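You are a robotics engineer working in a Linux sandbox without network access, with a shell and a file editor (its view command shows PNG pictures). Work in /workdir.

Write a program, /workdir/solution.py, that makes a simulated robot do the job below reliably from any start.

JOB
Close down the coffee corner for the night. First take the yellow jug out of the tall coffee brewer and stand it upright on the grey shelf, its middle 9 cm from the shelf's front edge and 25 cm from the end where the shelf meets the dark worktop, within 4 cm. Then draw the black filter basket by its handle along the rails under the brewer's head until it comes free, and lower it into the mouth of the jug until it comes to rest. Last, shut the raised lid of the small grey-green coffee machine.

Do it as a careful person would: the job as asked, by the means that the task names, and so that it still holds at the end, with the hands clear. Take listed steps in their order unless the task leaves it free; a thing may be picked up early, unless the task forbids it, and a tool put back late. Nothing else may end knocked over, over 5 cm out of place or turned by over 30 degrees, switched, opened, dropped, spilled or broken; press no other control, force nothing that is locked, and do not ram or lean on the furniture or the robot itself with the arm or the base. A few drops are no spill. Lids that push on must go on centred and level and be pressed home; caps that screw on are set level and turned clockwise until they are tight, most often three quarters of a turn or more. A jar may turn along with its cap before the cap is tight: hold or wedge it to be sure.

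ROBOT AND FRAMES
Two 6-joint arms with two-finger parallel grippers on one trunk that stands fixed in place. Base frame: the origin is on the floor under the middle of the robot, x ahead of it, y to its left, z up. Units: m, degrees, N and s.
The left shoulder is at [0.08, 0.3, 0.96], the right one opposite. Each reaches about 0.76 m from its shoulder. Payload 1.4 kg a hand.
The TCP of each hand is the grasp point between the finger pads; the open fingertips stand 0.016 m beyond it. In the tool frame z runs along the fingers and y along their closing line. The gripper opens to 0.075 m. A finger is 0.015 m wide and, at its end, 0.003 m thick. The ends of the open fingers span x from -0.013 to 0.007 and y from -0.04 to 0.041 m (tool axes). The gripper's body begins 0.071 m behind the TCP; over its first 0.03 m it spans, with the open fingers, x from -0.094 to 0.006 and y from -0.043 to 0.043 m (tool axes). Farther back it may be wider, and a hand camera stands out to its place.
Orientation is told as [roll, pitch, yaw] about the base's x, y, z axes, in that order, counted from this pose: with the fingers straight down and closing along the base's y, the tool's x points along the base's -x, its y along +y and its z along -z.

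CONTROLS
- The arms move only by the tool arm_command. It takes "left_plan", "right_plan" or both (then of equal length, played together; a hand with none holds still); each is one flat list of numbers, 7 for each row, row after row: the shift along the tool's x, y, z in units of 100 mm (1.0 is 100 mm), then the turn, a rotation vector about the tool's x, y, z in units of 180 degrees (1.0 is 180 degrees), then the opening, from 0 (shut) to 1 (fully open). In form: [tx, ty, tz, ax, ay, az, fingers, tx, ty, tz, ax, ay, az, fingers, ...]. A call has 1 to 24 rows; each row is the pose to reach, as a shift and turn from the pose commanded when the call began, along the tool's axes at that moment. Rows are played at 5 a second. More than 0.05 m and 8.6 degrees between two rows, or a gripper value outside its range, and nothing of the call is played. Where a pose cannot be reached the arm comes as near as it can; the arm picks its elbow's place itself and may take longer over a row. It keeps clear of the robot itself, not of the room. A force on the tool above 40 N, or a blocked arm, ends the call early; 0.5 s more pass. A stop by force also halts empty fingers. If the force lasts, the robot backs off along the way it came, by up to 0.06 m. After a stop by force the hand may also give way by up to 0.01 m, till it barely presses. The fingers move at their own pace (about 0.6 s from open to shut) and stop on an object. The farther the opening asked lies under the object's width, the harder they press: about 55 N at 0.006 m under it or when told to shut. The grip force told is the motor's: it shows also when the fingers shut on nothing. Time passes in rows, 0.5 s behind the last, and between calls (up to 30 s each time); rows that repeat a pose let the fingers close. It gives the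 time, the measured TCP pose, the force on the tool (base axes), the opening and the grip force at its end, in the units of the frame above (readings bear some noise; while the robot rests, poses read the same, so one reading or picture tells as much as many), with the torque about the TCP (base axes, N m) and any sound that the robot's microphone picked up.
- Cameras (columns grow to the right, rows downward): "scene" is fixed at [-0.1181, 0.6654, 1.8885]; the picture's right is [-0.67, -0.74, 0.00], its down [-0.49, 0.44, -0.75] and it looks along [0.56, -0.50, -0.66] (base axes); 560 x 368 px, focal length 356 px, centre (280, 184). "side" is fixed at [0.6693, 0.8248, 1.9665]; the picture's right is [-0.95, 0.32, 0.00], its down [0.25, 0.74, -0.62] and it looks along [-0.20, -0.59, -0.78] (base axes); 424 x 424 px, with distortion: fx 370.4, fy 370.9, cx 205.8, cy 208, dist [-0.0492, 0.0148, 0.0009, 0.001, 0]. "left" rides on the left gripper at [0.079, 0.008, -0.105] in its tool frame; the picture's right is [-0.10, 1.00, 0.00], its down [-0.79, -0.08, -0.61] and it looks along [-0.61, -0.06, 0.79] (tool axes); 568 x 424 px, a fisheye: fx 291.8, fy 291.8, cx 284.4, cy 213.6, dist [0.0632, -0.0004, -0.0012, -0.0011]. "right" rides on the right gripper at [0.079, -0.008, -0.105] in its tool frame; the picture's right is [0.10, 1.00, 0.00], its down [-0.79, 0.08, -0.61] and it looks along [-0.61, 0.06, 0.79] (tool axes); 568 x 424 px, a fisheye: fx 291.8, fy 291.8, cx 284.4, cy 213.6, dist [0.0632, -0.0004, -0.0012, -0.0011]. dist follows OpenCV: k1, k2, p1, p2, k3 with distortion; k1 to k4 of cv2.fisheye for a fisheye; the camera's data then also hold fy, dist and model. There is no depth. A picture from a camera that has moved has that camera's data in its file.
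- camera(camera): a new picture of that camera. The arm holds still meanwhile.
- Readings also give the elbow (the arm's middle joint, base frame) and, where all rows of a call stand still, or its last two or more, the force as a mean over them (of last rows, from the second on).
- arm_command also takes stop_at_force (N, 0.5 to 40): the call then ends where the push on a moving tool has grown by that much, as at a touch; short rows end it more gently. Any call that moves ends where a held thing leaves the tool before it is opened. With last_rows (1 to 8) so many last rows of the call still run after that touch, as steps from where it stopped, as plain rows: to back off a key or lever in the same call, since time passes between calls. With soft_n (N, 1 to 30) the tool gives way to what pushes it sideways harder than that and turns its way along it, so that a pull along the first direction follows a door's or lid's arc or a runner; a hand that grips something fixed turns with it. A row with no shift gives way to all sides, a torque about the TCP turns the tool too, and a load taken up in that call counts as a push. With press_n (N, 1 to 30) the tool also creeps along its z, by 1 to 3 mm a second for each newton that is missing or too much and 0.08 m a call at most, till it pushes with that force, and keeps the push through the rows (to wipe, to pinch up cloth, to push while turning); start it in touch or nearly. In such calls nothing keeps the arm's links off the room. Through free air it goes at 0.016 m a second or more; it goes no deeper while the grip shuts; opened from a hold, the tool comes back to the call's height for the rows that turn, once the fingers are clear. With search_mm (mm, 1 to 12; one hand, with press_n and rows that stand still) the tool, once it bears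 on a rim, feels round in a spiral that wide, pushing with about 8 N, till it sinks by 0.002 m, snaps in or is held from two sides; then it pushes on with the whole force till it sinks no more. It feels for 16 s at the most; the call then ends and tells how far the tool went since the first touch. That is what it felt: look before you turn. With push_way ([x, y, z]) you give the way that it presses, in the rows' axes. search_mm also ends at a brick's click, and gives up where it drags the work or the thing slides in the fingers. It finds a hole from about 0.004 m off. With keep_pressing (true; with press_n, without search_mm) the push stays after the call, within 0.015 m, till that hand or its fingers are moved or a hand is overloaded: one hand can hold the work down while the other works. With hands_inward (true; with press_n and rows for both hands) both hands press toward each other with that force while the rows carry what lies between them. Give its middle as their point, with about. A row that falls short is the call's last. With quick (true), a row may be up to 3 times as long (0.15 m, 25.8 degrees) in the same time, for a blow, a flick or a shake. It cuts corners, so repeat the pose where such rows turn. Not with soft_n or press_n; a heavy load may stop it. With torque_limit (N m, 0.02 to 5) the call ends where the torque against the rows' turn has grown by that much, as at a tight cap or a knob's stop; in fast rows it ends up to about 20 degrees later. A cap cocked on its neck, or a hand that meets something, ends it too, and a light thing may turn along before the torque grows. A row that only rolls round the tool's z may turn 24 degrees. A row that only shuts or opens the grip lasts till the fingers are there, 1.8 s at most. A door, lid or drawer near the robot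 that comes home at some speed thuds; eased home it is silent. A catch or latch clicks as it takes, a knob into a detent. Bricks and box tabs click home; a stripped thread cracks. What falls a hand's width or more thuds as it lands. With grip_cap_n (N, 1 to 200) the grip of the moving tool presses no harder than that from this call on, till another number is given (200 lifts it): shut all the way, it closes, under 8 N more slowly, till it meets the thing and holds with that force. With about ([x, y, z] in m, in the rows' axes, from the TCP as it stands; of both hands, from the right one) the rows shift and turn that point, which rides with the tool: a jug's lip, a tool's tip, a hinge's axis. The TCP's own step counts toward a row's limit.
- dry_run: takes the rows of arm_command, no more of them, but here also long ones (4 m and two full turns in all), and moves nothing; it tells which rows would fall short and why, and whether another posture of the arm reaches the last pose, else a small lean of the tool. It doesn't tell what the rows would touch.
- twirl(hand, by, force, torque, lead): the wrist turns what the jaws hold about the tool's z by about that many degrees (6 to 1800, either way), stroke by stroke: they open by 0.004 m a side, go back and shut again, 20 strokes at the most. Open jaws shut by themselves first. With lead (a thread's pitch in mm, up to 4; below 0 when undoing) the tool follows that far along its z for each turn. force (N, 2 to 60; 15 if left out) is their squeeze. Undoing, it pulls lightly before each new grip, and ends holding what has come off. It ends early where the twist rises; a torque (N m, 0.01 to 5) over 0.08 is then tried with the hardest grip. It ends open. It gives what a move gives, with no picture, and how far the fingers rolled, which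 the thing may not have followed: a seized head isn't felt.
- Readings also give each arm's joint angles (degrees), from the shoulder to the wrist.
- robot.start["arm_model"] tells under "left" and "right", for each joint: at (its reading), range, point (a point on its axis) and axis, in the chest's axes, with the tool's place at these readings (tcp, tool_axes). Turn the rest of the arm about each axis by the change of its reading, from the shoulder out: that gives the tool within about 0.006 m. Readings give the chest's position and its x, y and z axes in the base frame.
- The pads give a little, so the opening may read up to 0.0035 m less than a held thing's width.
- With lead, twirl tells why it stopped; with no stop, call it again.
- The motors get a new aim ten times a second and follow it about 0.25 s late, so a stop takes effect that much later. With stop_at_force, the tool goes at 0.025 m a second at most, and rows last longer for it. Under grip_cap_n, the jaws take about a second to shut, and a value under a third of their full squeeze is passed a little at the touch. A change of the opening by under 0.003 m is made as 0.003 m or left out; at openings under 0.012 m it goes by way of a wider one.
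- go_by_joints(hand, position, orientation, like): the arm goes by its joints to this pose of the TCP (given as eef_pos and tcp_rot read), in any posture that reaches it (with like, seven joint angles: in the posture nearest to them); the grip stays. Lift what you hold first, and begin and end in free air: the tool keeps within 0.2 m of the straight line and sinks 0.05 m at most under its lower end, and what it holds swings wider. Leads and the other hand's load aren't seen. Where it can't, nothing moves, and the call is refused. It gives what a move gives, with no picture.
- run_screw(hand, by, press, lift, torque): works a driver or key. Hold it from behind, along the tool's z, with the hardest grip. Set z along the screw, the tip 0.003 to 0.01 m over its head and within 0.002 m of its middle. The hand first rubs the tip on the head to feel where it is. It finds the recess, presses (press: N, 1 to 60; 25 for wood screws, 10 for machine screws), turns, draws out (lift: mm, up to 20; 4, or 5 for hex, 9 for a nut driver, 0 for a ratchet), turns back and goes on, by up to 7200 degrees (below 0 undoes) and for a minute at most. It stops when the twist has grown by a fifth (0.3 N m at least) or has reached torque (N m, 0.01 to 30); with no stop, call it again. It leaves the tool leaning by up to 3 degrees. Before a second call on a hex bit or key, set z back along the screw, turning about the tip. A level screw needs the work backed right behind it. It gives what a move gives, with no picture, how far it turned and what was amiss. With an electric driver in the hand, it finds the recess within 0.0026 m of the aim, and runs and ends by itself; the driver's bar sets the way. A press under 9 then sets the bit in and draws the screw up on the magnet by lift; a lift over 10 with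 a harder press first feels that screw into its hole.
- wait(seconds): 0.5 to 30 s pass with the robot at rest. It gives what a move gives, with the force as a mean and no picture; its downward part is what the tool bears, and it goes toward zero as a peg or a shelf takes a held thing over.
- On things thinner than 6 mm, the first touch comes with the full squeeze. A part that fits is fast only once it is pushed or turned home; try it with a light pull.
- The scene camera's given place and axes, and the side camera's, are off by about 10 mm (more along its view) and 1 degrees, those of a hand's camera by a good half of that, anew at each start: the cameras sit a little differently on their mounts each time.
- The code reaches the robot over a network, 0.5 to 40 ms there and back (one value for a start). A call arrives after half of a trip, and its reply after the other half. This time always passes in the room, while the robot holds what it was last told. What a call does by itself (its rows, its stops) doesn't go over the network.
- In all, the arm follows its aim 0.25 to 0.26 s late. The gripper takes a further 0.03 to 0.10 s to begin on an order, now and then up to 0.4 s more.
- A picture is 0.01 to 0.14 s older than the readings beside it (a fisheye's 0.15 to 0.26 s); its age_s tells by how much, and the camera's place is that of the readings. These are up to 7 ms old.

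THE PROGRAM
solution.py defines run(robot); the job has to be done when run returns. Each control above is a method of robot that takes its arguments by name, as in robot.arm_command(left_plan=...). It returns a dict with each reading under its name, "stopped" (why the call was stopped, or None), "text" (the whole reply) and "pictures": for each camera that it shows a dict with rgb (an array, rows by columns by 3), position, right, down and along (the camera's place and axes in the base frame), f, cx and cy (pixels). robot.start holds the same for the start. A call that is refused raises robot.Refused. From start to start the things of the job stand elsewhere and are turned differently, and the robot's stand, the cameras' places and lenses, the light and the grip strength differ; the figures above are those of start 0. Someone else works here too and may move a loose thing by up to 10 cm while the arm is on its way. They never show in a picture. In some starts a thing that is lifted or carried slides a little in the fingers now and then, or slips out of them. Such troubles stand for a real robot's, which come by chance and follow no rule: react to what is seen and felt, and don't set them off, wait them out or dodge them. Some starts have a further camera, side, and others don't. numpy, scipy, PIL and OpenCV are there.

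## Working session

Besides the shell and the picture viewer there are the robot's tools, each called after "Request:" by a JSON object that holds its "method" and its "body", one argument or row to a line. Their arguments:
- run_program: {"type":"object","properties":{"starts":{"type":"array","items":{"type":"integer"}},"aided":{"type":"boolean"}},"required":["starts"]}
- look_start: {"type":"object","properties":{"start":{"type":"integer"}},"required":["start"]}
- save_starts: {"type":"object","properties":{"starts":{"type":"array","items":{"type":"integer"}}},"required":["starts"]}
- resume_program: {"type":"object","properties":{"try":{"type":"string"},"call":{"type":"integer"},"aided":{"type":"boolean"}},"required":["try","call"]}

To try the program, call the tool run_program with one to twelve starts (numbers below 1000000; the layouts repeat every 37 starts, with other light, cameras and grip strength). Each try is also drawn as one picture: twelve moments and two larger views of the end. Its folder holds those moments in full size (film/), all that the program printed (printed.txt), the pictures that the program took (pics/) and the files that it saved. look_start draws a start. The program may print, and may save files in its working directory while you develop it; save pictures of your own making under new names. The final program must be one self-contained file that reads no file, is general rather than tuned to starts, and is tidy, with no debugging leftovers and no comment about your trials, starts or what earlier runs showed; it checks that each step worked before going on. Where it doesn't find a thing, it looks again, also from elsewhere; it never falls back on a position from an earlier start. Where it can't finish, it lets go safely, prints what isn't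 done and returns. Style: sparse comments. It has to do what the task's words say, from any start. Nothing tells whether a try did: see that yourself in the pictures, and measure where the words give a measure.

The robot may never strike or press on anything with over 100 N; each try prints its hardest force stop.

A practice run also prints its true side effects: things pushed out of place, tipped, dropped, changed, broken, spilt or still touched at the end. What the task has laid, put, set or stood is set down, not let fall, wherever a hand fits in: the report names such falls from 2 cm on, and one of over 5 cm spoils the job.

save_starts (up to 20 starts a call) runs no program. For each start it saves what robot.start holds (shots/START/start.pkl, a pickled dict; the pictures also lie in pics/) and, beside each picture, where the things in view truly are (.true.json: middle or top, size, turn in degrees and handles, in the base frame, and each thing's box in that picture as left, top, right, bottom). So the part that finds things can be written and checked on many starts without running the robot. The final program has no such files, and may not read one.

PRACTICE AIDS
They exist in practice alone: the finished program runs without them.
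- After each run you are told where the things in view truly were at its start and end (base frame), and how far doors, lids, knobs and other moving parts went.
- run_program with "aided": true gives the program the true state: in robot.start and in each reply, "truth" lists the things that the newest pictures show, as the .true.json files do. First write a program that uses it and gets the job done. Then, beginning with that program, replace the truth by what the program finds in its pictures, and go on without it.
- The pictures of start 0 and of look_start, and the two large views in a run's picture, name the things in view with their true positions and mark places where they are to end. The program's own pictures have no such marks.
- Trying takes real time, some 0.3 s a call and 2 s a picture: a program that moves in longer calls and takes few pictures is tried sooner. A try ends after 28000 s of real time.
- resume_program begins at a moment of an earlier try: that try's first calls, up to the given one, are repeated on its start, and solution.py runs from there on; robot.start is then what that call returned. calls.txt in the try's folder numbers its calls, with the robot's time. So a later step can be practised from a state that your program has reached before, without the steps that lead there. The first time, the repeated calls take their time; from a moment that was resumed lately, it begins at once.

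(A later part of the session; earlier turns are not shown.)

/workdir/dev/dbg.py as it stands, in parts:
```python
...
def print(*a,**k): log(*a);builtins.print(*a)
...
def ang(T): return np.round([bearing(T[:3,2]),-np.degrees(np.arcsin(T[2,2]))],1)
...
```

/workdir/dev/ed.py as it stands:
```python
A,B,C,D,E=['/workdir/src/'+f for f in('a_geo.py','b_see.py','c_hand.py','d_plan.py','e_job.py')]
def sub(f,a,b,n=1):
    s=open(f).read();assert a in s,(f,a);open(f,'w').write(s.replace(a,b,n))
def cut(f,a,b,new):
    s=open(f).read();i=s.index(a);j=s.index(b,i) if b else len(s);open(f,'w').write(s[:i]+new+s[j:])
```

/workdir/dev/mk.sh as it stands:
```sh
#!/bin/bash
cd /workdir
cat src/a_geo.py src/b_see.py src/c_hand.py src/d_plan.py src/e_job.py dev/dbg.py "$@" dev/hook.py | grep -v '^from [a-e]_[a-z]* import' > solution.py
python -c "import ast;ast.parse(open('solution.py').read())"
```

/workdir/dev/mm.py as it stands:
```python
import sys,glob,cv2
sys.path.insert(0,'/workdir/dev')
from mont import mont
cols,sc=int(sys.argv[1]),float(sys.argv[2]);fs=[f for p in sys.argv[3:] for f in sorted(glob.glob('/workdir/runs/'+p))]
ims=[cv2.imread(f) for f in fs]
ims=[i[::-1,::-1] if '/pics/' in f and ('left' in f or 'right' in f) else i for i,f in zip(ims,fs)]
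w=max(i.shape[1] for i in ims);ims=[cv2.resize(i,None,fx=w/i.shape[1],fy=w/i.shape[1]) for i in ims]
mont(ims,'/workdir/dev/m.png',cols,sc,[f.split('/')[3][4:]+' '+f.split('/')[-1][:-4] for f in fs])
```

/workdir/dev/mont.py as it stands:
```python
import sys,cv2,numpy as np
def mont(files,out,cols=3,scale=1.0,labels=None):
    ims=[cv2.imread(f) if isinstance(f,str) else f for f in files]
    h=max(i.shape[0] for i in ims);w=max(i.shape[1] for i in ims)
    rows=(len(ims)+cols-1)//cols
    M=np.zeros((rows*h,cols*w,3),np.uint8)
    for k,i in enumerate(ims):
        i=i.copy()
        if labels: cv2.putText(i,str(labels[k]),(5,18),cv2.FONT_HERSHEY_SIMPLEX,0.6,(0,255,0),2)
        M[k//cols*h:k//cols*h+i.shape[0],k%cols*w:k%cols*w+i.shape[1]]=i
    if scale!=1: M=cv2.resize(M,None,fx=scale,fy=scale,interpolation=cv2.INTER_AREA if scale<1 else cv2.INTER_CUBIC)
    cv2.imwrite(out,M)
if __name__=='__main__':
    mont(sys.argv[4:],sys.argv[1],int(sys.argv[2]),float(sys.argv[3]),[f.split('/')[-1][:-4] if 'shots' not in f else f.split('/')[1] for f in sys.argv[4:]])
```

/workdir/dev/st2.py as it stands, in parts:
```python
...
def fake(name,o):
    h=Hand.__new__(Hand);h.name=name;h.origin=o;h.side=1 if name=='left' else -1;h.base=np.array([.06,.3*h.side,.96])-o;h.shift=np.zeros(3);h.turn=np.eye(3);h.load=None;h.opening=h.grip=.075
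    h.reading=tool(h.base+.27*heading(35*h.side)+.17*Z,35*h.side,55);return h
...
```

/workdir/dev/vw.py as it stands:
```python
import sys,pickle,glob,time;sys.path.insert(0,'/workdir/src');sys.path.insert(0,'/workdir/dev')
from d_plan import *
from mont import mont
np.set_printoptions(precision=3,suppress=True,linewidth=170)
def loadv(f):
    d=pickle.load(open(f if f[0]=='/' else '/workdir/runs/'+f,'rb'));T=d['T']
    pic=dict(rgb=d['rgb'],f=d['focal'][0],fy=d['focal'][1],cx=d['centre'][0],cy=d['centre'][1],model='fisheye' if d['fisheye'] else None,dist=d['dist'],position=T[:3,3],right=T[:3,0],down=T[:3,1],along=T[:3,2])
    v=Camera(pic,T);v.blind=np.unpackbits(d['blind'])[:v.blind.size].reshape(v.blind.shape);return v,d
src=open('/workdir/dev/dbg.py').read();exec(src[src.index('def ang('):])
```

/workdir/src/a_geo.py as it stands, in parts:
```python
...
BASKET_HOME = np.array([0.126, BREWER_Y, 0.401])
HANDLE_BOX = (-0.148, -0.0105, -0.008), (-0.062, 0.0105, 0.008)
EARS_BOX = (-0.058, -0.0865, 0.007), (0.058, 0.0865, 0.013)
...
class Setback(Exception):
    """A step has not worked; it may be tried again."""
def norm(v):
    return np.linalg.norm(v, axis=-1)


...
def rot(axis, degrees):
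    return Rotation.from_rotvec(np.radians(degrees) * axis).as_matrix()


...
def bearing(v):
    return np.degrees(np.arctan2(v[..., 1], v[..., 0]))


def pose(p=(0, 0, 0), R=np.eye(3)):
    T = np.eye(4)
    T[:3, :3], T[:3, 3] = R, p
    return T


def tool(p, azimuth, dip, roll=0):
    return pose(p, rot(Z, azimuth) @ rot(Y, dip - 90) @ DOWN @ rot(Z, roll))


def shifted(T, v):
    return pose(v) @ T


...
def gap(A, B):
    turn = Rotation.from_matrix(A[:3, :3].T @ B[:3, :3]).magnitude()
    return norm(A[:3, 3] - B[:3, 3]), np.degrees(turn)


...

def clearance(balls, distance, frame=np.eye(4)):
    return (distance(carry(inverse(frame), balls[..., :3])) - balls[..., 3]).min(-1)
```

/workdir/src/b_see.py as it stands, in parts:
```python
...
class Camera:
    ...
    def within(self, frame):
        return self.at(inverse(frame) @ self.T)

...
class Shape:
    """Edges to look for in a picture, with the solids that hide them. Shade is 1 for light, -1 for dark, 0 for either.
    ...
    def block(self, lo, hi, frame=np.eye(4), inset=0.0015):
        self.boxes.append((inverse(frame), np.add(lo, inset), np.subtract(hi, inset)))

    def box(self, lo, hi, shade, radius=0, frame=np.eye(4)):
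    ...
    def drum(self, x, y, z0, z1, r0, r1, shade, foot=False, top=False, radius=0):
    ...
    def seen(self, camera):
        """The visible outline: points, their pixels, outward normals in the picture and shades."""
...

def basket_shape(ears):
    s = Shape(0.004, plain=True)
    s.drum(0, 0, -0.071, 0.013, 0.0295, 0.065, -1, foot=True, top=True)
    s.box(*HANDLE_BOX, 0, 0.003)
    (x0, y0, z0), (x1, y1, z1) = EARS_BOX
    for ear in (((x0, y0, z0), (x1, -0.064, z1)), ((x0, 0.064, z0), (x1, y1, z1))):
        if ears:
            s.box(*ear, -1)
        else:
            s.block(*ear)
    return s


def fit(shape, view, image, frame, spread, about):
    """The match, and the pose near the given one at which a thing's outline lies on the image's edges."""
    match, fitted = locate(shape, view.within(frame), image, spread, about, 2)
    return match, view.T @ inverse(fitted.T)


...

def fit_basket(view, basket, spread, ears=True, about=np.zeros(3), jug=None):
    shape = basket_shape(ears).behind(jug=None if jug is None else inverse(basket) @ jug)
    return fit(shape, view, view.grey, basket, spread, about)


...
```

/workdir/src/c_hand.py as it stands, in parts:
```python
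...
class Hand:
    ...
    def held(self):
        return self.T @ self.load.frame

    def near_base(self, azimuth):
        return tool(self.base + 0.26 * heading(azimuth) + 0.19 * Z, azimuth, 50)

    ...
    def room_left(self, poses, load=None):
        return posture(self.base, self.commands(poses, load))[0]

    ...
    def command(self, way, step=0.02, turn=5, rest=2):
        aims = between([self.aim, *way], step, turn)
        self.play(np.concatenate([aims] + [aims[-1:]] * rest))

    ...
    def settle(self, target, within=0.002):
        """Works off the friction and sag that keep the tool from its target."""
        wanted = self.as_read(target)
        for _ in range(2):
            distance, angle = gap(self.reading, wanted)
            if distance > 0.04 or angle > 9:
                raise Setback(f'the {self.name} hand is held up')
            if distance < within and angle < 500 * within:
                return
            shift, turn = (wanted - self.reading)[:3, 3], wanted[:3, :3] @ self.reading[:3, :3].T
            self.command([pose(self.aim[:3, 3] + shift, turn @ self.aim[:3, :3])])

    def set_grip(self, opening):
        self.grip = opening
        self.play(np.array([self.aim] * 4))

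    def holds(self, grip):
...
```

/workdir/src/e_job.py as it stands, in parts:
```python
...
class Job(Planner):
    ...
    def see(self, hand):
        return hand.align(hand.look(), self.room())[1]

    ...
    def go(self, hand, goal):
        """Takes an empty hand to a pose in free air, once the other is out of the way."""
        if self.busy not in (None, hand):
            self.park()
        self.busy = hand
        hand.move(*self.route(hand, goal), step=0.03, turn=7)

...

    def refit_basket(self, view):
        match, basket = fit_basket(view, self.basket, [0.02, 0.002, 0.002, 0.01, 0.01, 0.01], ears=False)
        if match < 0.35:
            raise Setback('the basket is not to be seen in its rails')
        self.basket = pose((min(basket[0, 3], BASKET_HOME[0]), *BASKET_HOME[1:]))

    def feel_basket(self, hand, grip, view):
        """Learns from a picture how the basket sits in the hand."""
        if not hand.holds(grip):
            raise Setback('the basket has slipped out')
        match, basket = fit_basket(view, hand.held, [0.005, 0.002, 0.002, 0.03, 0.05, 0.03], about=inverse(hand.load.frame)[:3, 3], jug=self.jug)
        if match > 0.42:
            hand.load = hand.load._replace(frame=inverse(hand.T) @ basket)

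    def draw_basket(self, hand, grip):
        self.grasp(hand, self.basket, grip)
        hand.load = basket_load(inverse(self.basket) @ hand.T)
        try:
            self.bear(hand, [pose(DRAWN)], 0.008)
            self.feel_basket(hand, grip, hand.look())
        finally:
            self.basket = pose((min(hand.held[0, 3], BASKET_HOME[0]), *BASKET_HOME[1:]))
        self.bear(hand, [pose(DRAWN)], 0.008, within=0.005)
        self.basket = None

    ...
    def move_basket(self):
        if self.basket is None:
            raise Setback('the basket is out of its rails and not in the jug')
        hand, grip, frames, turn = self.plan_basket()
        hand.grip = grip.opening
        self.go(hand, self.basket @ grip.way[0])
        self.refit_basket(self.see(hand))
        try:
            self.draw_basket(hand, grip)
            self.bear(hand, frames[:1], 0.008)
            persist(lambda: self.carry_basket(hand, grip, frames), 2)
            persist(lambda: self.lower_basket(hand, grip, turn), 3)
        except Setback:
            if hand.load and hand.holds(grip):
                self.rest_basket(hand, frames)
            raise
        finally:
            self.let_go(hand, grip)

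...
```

```bash
cd /workdir/dev && python - <<'E'
from ed import *
cut(C,"            if distance < within and angle < 500 * within:","    def set_grip",'''            shift, turn = (wanted - self.reading)[:3, 3], wanted[:3, :3] @ self.reading[:3, :3].T
            aim = pose(self.aim[:3, 3] + shift, turn @ self.aim[:3, :3])
            if (distance < within and angle < 500 * within) or gap(aim, self.reading)[0] > 0.056:
                return
            self.command([aim])

''')
E
cd /workdir && dev/mk.sh; cat dev/p3.py; grep -h "fit basket" runs/017_*/log.txt | cut -c1-170 | awk '{print}' | head -50
```

```text
def test(robot):
    global FORCES
    FORCES=(6,9,12,15,18,21,24,27,30)
    _wrap(Job,'press',lambda j,r,h,T,F:print('F',F,h.clicked,np.round(1000*(h.T[:3,3]-T[:3,3])),ang(T)))
    j=Job(robot);j.get_bearings()
    j.shut_lid()
44   fit basket 0.72 [ 0.129 -0.804  0.4  ] yaw -0.1 tilt 0.5 toward 133 | was [ 0.126 -0.805  0.401] | truth [ 0.126 -0.805  0.401] yaw 0.0 tilt 0
52   fit basket 0.71 [-0.023 -0.802  0.402] yaw 1.6 tilt 1.6 toward 174 | was [-0.022 -0.806  0.399] | truth [-0.023 -0.807  0.399] yaw 0.0 tilt 1
62   fit basket 0.75 [ 0.091 -0.267  0.289] yaw 29.7 tilt 4.3 toward 38 | was [ 0.089 -0.266  0.291] | truth [ 0.089 -0.269  0.294] yaw 28.0 tilt 5
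65   fit basket 0.62 [ 0.089 -0.271  0.243] yaw 29.9 tilt 0.5 toward 10 | was [ 0.089 -0.27   0.241] | truth [ 0.095 -0.277  0.243] yaw 25.0 tilt 3
72   fit basket 0.75 [ 0.095 -0.272  0.194] yaw 27.5 tilt 4.5 toward 25 | was [ 0.093 -0.274  0.19 ] | truth [ 0.091 -0.274  0.197] yaw 27.0 tilt 5
67   fit basket 0.36 [ 0.128 -0.805  0.401] yaw -0.1 tilt 0.0 toward 17 | was [ 0.126 -0.805  0.401] | truth [ 0.126 -0.805  0.401] yaw 0.0 tilt 0
74   fit basket 0.56 [-0.02  -0.805  0.407] yaw 0.7 tilt 1.8 toward 179 | was [-0.023 -0.807  0.407] | truth [-0.02  -0.805  0.403] yaw 1.0 tilt 2
84   fit basket 0.7 [ 0.088 -0.235  0.293] yaw -0.8 tilt 4.5 toward -14 | was [ 0.089 -0.235  0.299] | truth [ 0.086 -0.235  0.298] yaw -1.0 tilt 4
87   fit basket 0.71 [ 0.086 -0.234  0.245] yaw 0.0 tilt 1.0 toward 1 | was [ 0.086 -0.234  0.245] | truth [ 0.085 -0.232  0.247] yaw 1.0 tilt 1
95   fit basket 0.76 [ 0.085 -0.236  0.193] yaw 2.5 tilt 4.6 toward 0 | was [ 0.085 -0.235  0.19 ] | truth [ 0.083 -0.234  0.197] yaw 2.0 tilt 6
72   fit basket 0.47 [ 0.129 -0.803  0.4  ] yaw -0.1 tilt 0.2 toward 107 | was [ 0.126 -0.805  0.401] | truth [ 0.126 -0.805  0.401] yaw 0.0 tilt 0
79   fit basket 0.6 [-0.023 -0.805  0.4  ] yaw 0.5 tilt 1.4 toward -116 | was [-0.022 -0.807  0.398] | truth [-0.023 -0.81   0.396] yaw 0.0 tilt 1
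88   fit basket 0.63 [ 0.078 -0.261  0.302] yaw 56.5 tilt 2.3 toward -10 | was [ 0.076 -0.261  0.303] | truth [ 0.075 -0.261  0.303] yaw 56.0 tilt 2
91   fit basket 0.65 [ 0.075 -0.263  0.246] yaw 56.9 tilt 1.0 toward -60 | was [ 0.076 -0.263  0.245] | truth [ 0.074 -0.262  0.245] yaw 56.0 tilt 1
98   fit basket 0.76 [ 0.076 -0.263  0.187] yaw 54.1 tilt 0.8 toward 66 | was [ 0.075 -0.266  0.19 ] | truth [ 0.077 -0.264  0.187] yaw 54.0 tilt 1
44   fit basket 0.64 [ 0.126 -0.805  0.402] yaw 0.0 tilt 0.1 toward 50 | was [ 0.126 -0.805  0.401] | truth [ 0.126 -0.805  0.401] yaw 0.0 tilt 0
51   fit basket 0.71 [-0.023 -0.806  0.401] yaw 0.2 tilt 0.6 toward 175 | was [-0.023 -0.806  0.4  ] | truth [-0.025 -0.807  0.401] yaw 0.0 tilt 0
60   fit basket 0.81 [ 0.089 -0.248  0.294] yaw 30.2 tilt 3.1 toward 33 | was [ 0.091 -0.247  0.293] | truth [ 0.09  -0.244  0.294] yaw 30.0 tilt 4
63   fit basket 0.87 [ 0.091 -0.243  0.246] yaw 30.4 tilt 0.6 toward 61 | was [ 0.09  -0.245  0.246] | truth [ 0.092 -0.242  0.244] yaw 30.0 tilt 2
72   fit basket 0.46 [ 0.088 -0.245  0.181] yaw 35.6 tilt 7.9 toward 36 | was [ 0.089 -0.245  0.19 ] | truth [ 0.092 -0.244  0.187] yaw 34.0 tilt 1
99   fit basket 0.63 [ 0.128 -0.805  0.401] yaw 0.3 tilt 0.1 toward -152 | was [ 0.126 -0.805  0.401] | truth [ 0.126 -0.805  0.401] yaw 0.0 tilt 0
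105   fit basket 0.61 [-0.024 -0.808  0.401] yaw -0.7 tilt 0.4 toward 97 | was [-0.025 -0.807  0.4  ] | truth [-0.025 -0.807  0.402] yaw -1.0 tilt 1
114   fit basket 0.84 [ 0.092 -0.264  0.286] yaw 50.0 tilt 2.2 toward 90 | was [ 0.092 -0.264  0.286] | truth [ 0.091 -0.264  0.287] yaw 50.0 tilt 2
118   fit basket 0.75 [ 0.089 -0.266  0.229] yaw 49.8 tilt 2.3 toward 48 | was [ 0.089 -0.266  0.229] | truth [ 0.088 -0.267  0.23 ] yaw 50.0 tilt 2
128   fit basket 0.71 [ 0.088 -0.265  0.193] yaw 50.2 tilt 5.5 toward 43 | was [ 0.086 -0.268  0.19 ] | truth [ 0.087 -0.268  0.197] yaw 50.0 tilt 6
125   fit basket 0.66 [ 0.127 -0.805  0.401] yaw 0.3 tilt 0.2 toward -179 | was [ 0.126 -0.805  0.401] | truth [ 0.126 -0.805  0.401] yaw 0.0 tilt 0
133   fit basket 0.69 [-0.021 -0.803  0.393] yaw 0.7 tilt 1.0 toward 59 | was [-0.026 -0.805  0.396] | truth [-0.024 -0.804  0.393] yaw 1.0 tilt 1
143   fit basket 0.81 [ 0.096 -0.269  0.276] yaw 50.3 tilt 6.1 toward 33 | was [ 0.096 -0.269  0.276] | truth [ 0.092 -0.27   0.281] yaw 50.0 tilt 6
147   fit basket 0.71 [ 0.099 -0.275  0.231] yaw 49.9 tilt 2.2 toward 34 | was [ 0.099 -0.274  0.231] | truth [ 0.098 -0.277  0.232] yaw 50.0 tilt 2
155   fit basket 0.79 [ 0.1   -0.273  0.187] yaw 45.5 tilt 0.3 toward 56 | was [ 0.1   -0.276  0.19 ] | truth [ 0.1   -0.273  0.187] yaw 45.0 tilt 1
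```

```bash
cd /workdir && python dev/mm.py 2 0.62 '017_start45/v067_basket.jpg' '017_start45/v067_al_left.jpg' '017_start55/v072_basket.jpg' '017_start45/v095_basket.jpg'
```

```text
(no output)
```

View /workdir/dev/m.png

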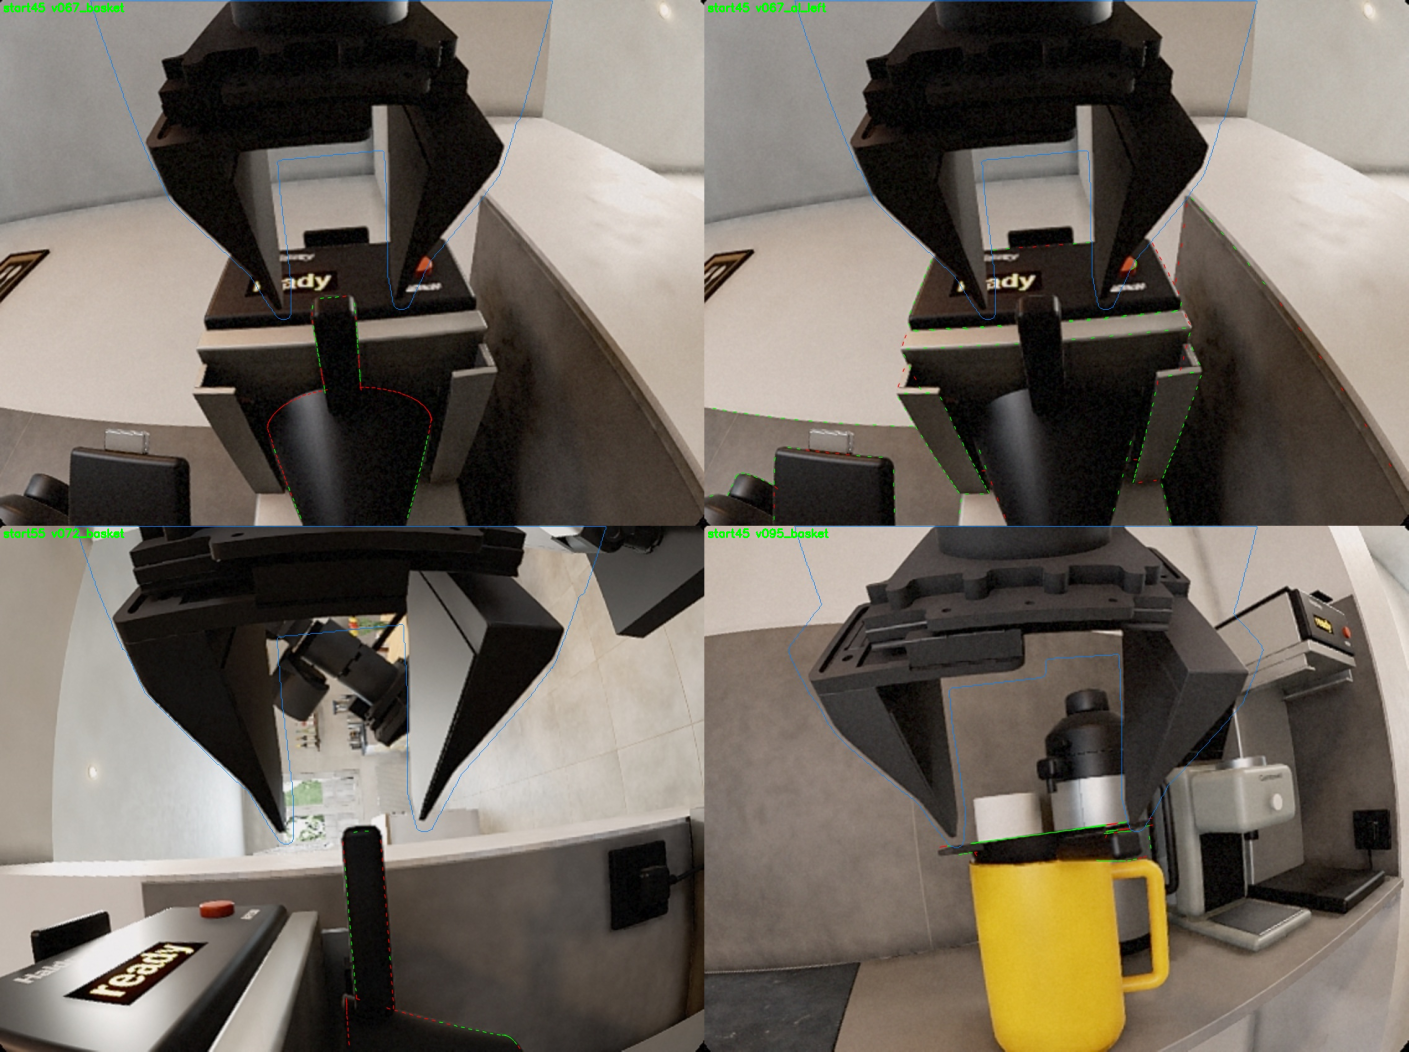

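```bash
cd /workdir/dev && cat > bk4.py <<'E'
from vw import *
def shp(top):
    s=Shape(.004,plain=True);s.drum(0,0,-.071,.013 if top else 0,.0295,.065 if top else .0595,-1,foot=True,top=top);s.box(*HANDLE_BOX,0,.003)
    (x0, y0, z0), (x1, y1, z1) = EARS_BOX
    for ear in (((x0, y0, z0), (x1, -0.064, z1)), ((x0, 0.064, z0), (x1, y1, z1))): s.block(*ear)
    return s
for run in sorted(glob.glob('/workdir/runs/017_*'))+sorted(glob.glob('/workdir/runs/016_*')):
    out=[]
    for f in sorted(glob.glob(run+'/v*_al_*.pkl')):
        v,d=loadv(f);b=d['truth'].get('mesh filter basket')
        n=len(shp(0).seen(v.within(pose(BASKET_HOME)))[0])
        if n<25: continue
        home=abs(b['centre'][2]-1.273)<.002 and abs(b['yaw']+90)<1
        r=[fit(shp(t),v,v.grey,pose(BASKET_HOME),[0.02, 0.002, 0.002, 0.01, 0.01, 0.01],np.zeros(3)) for t in(True,False)]
        out.append(f"{f.split('/')[-1][1:4]}{f.split('_')[-1][0]}{'' if home else '-'} d{norm(v.eye-BASKET_HOME):.2f} n{n} {r[0][0]:.2f}/{r[1][0]:.2f} {1000*(r[1][1][0,3]-.126):.0f}")
    print(run[14:],' | '.join(out))
E
python bk4.py
```

```text
017_start37 003l d0.56 n25 0.67/0.67 3 | 010r d0.35 n46 0.92/0.94 2 | 012r d0.36 n55 0.69/0.87 3 | 042l d0.78 n98 0.64/0.65 7 | 044l d0.23 n77 0.72/0.83 3 | 074l- d0.78 n98 0.13/0.10 -7 | 084l- d0.39 n106 0.10/0.08 38
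017_start45 010r d0.37 n46 0.90/0.89 2 | 012r d0.41 n52 0.91/0.94 3 | 033r d0.37 n49 0.82/0.86 2 | 035r d0.41 n52 0.90/0.94 3 | 064l d0.79 n99 0.56/0.60 7 | 067l d0.29 n79 0.36/0.58 1 | 095l- d0.79 n99 0.12/0.11 -11 | 098r- d0.47 n78 0.06/0.07 -19 | 109l- d0.40 n106 0.09/0.09 39
017_start55 003l d0.58 n27 0.65/0.73 2 | 010r d0.34 n62 0.64/0.83 2 | 012r d0.36 n55 0.73/0.92 4 | 035r d0.34 n66 0.62/0.79 2 | 037r d0.36 n55 0.72/0.92 3 | 065l d0.77 n96 0.71/0.72 7 | 072l d0.22 n66 0.47/0.53 3 | 100l- d0.77 n97 0.16/0.10 -4 | 112l- d0.38 n106 0.10/0.09 40
017_start58 003l d0.63 n37 0.72/0.72 2 | 010r d0.36 n46 0.91/0.91 2 | 012r d0.38 n51 0.94/0.94 3 | 041l d0.77 n98 0.60/0.63 8 | 044r d0.30 n89 0.64/0.82 1 | 074l- d0.77 n98 0.13/0.12 -4 | 084r- d0.36 n102 0.08/0.06 25
017_start64 010r d0.36 n44 0.92/0.92 2 | 012r d0.37 n52 0.92/0.92 3 | 040r d0.35 n46 0.91/0.91 3 | 042r d0.37 n52 0.93/0.92 3 | 065r d0.35 n45 0.89/0.89 3 | 067r d0.37 n52 0.92/0.92 3 | 070l d0.46 n56 0.41/0.58 2 | 096l d0.76 n106 0.60/0.60 7 | 099r d0.29 n96 0.63/0.75 2 | 130l- d0.77 n106 0.25/0.22 17 | 143r- d0.32 n58 0.08/0.03 -3
017_start71 010r d0.35 n45 0.92/0.90 2 | 012r d0.35 n52 0.86/0.89 4 | 015l d0.61 n27 0.67/0.67 5 | 017l d0.42 n46 0.47/0.46 5 | 042r d0.35 n42 0.93/0.94 1 | 044r d0.35 n52 0.84/0.88 3 | 047l d0.61 n26 0.69/0.69 4 | 050r d0.32 n27 0.81/0.92 3 | 072r d0.34 n41 0.95/0.94 2 | 074r d0.35 n52 0.86/0.89 4 | 077l d0.47 n71 0.44/0.66 2 | 094r d0.35 n40 0.95/0.95 2 | 096r d0.35 n52 0.87/0.90 4 | 099l d0.47 n82 0.44/0.61 3 | 122l d0.77 n105 0.63/0.63 6 | 125r d0.29 n101 0.66/0.82 1 | 157l- d0.78 n98 0.13/0.14 -6 | 167r- d0.32 n65 0.10/0.08 -51
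016_start0 010r d0.36 n41 0.95/0.93 2 | 012r d0.37 n54 0.87/0.92 3 | 015r d0.36 n35 0.99/0.99 1 | 017r d0.37 n54 0.86/0.91 3 | 020r d0.36 n35 0.99/0.99 1 | 022r d0.37 n54 0.90/0.94 4 | 025r d0.36 n35 0.99/0.99 1 | 027r d0.37 n54 0.89/0.93 3 | 030r d0.36 n35 0.99/0.98 1 | 032r d0.37 n54 0.88/0.93 3 | 035r d0.36 n35 0.99/0.99 1 | 037r d0.37 n54 0.88/0.93 3
016_start10 003l d0.63 n28 0.77/0.82 2 | 010r d0.37 n44 0.93/0.92 2 | 012r d0.36 n52 0.90/0.90 3 | 041l d0.78 n94 0.69/0.70 8 | 044r d0.30 n102 0.54/0.72 -2 | 075l- d0.78 n97 0.15/0.10 -9 | 084r- d0.33 n68 0.08/0.16 -71
016_start12 003l d0.70 n50 0.60/0.64 3 | 010r d0.35 n50 0.85/0.89 3 | 012r d0.36 n45 0.95/0.95 4 | 014r d0.42 n44 0.49/0.70 3 | 039l d0.77 n102 0.73/0.70 6 | 042r d0.29 n97 0.65/0.81 1 | 075l- d0.77 n102 0.29/0.30 16 | 086r- d0.34 n88 0.10/0.05 -61
016_start26 010r d0.36 n47 0.89/0.91 3 | 012r d0.37 n54 0.92/0.93 4 | 015l d0.58 n45 0.70/0.70 6 | 041r d0.36 n53 0.76/0.90 3 | 043r d0.37 n54 0.89/0.92 4 | 071l d0.78 n98 0.65/0.67 8 | 073l d0.22 n78 0.72/0.84 3 | 103l- d0.78 n98 0.14/0.14 -6 | 112l- d0.40 n109 0.07/0.08 39
```

```bash
cd /workdir/dev && python - <<'E'
from ed import *
cut(B,"def basket_shape(ears):","def fit(",'''def basket_shape(free):
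    """In its rails, the basket's rim and ears do not stand out from the brewer's dark underside."""
    s = Shape(0.004, plain=True)
    s.drum(0, 0, -0.071, 0.013 * free, 0.0295, 0.065 if free else 0.0595, -1, foot=True, top=free)
    s.box(*HANDLE_BOX, 0, 0.003)
    (x0, y0, z0), (x1, y1, z1) = EARS_BOX
    for ear in (((x0, y0, z0), (x1, -0.064, z1)), ((x0, 0.064, z0), (x1, y1, z1))):
        if free:
            s.box(*ear, -1)
        else:
            s.block(*ear)
    return s


''')
sub(B,"def fit_basket(view, basket, spread, ears=True,","def fit_basket(view, basket, spread, free=True,")
sub(B,"basket_shape(ears).behind","basket_shape(free).behind")
cut(E,"    def refit_basket(","    def feel_basket(",'''    def find_basket(self, hand, grip):
        """Looks how far the basket sits in its rails, and brings the hand in front of its handle."""
        start = self.basket @ grip.way[0]
        for T in (start, hand.near_base(bearing(BASKET_HOME - hand.base)) @ pose(R=rot(Y, 20)), shifted(start, -0.04 * Z)):
            self.go(hand, T)
            match, basket = fit_basket(self.see(hand), self.basket, [0.02, 0.002, 0.002, 0.01, 0.01, 0.01], free=False)
            if match > 0.4:
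                break
        else:
            raise Setback('the basket is not to be seen in its rails')
        self.basket = in_rails(basket)
        if T is not start:
            self.go(hand, self.basket @ grip.way[0])
            self.see(hand)

''')
sub(E,"            self.basket = pose((min(hand.held[0, 3], BASKET_HOME[0]), *BASKET_HOME[1:]))\n","            self.basket = in_rails(hand.held)\n")
sub(E,"        self.go(hand, self.basket @ grip.way[0])\n        self.refit_basket(self.see(hand))\n","        self.find_basket(hand, grip)\n")
sub(A,"def clearance(",'''def in_rails(basket):
    return pose((min(basket[0, 3], BASKET_HOME[0]), *BASKET_HOME[1:]))


def clearance(''')
E
python - <<'E'
import sys;sys.path.insert(0,'/workdir/dev')
from vw import *
T=tool((0,0,0),0,50);print(ang(T),ang(T@pose(R=rot(Y,20))),ang(T@pose(R=rot(Y,-20))))
E
```

```text
[ 0. 50.] [ 0. 70.] [ 0. 30.]
```

```bash
cd /workdir/dev && sed -i 's/ @ pose(R=rot(Y, 20)), shifted(start/ @ pose(R=rot(Y, -20)), shifted(start/' ../src/e_job.py && python - <<'E'
from st2 import *
from e_job import *
for o in([.44,.67,.9],[.44,.47,.9],[.39,.52,.9]):
  for n in('left','right'):
    h=fake(n,np.array(o));T=h.near_base(bearing(BASKET_HOME-h.base))@pose(R=rot(Y,-20));print(n,h.room_left(T[None]),T[:3,3])
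E
cd /workdir && dev/mk.sh
```

```text
left [38.957] [-0.183 -0.539  0.25 ]
right [38.957] [-0.133 -0.889  0.25 ]
left [38.957] [-0.218 -0.373  0.25 ]
right [38.957] [-0.121 -0.788  0.25 ]
left [38.957] [-0.17  -0.425  0.25 ]
right [38.957] [-0.07  -0.811  0.25 ]
```

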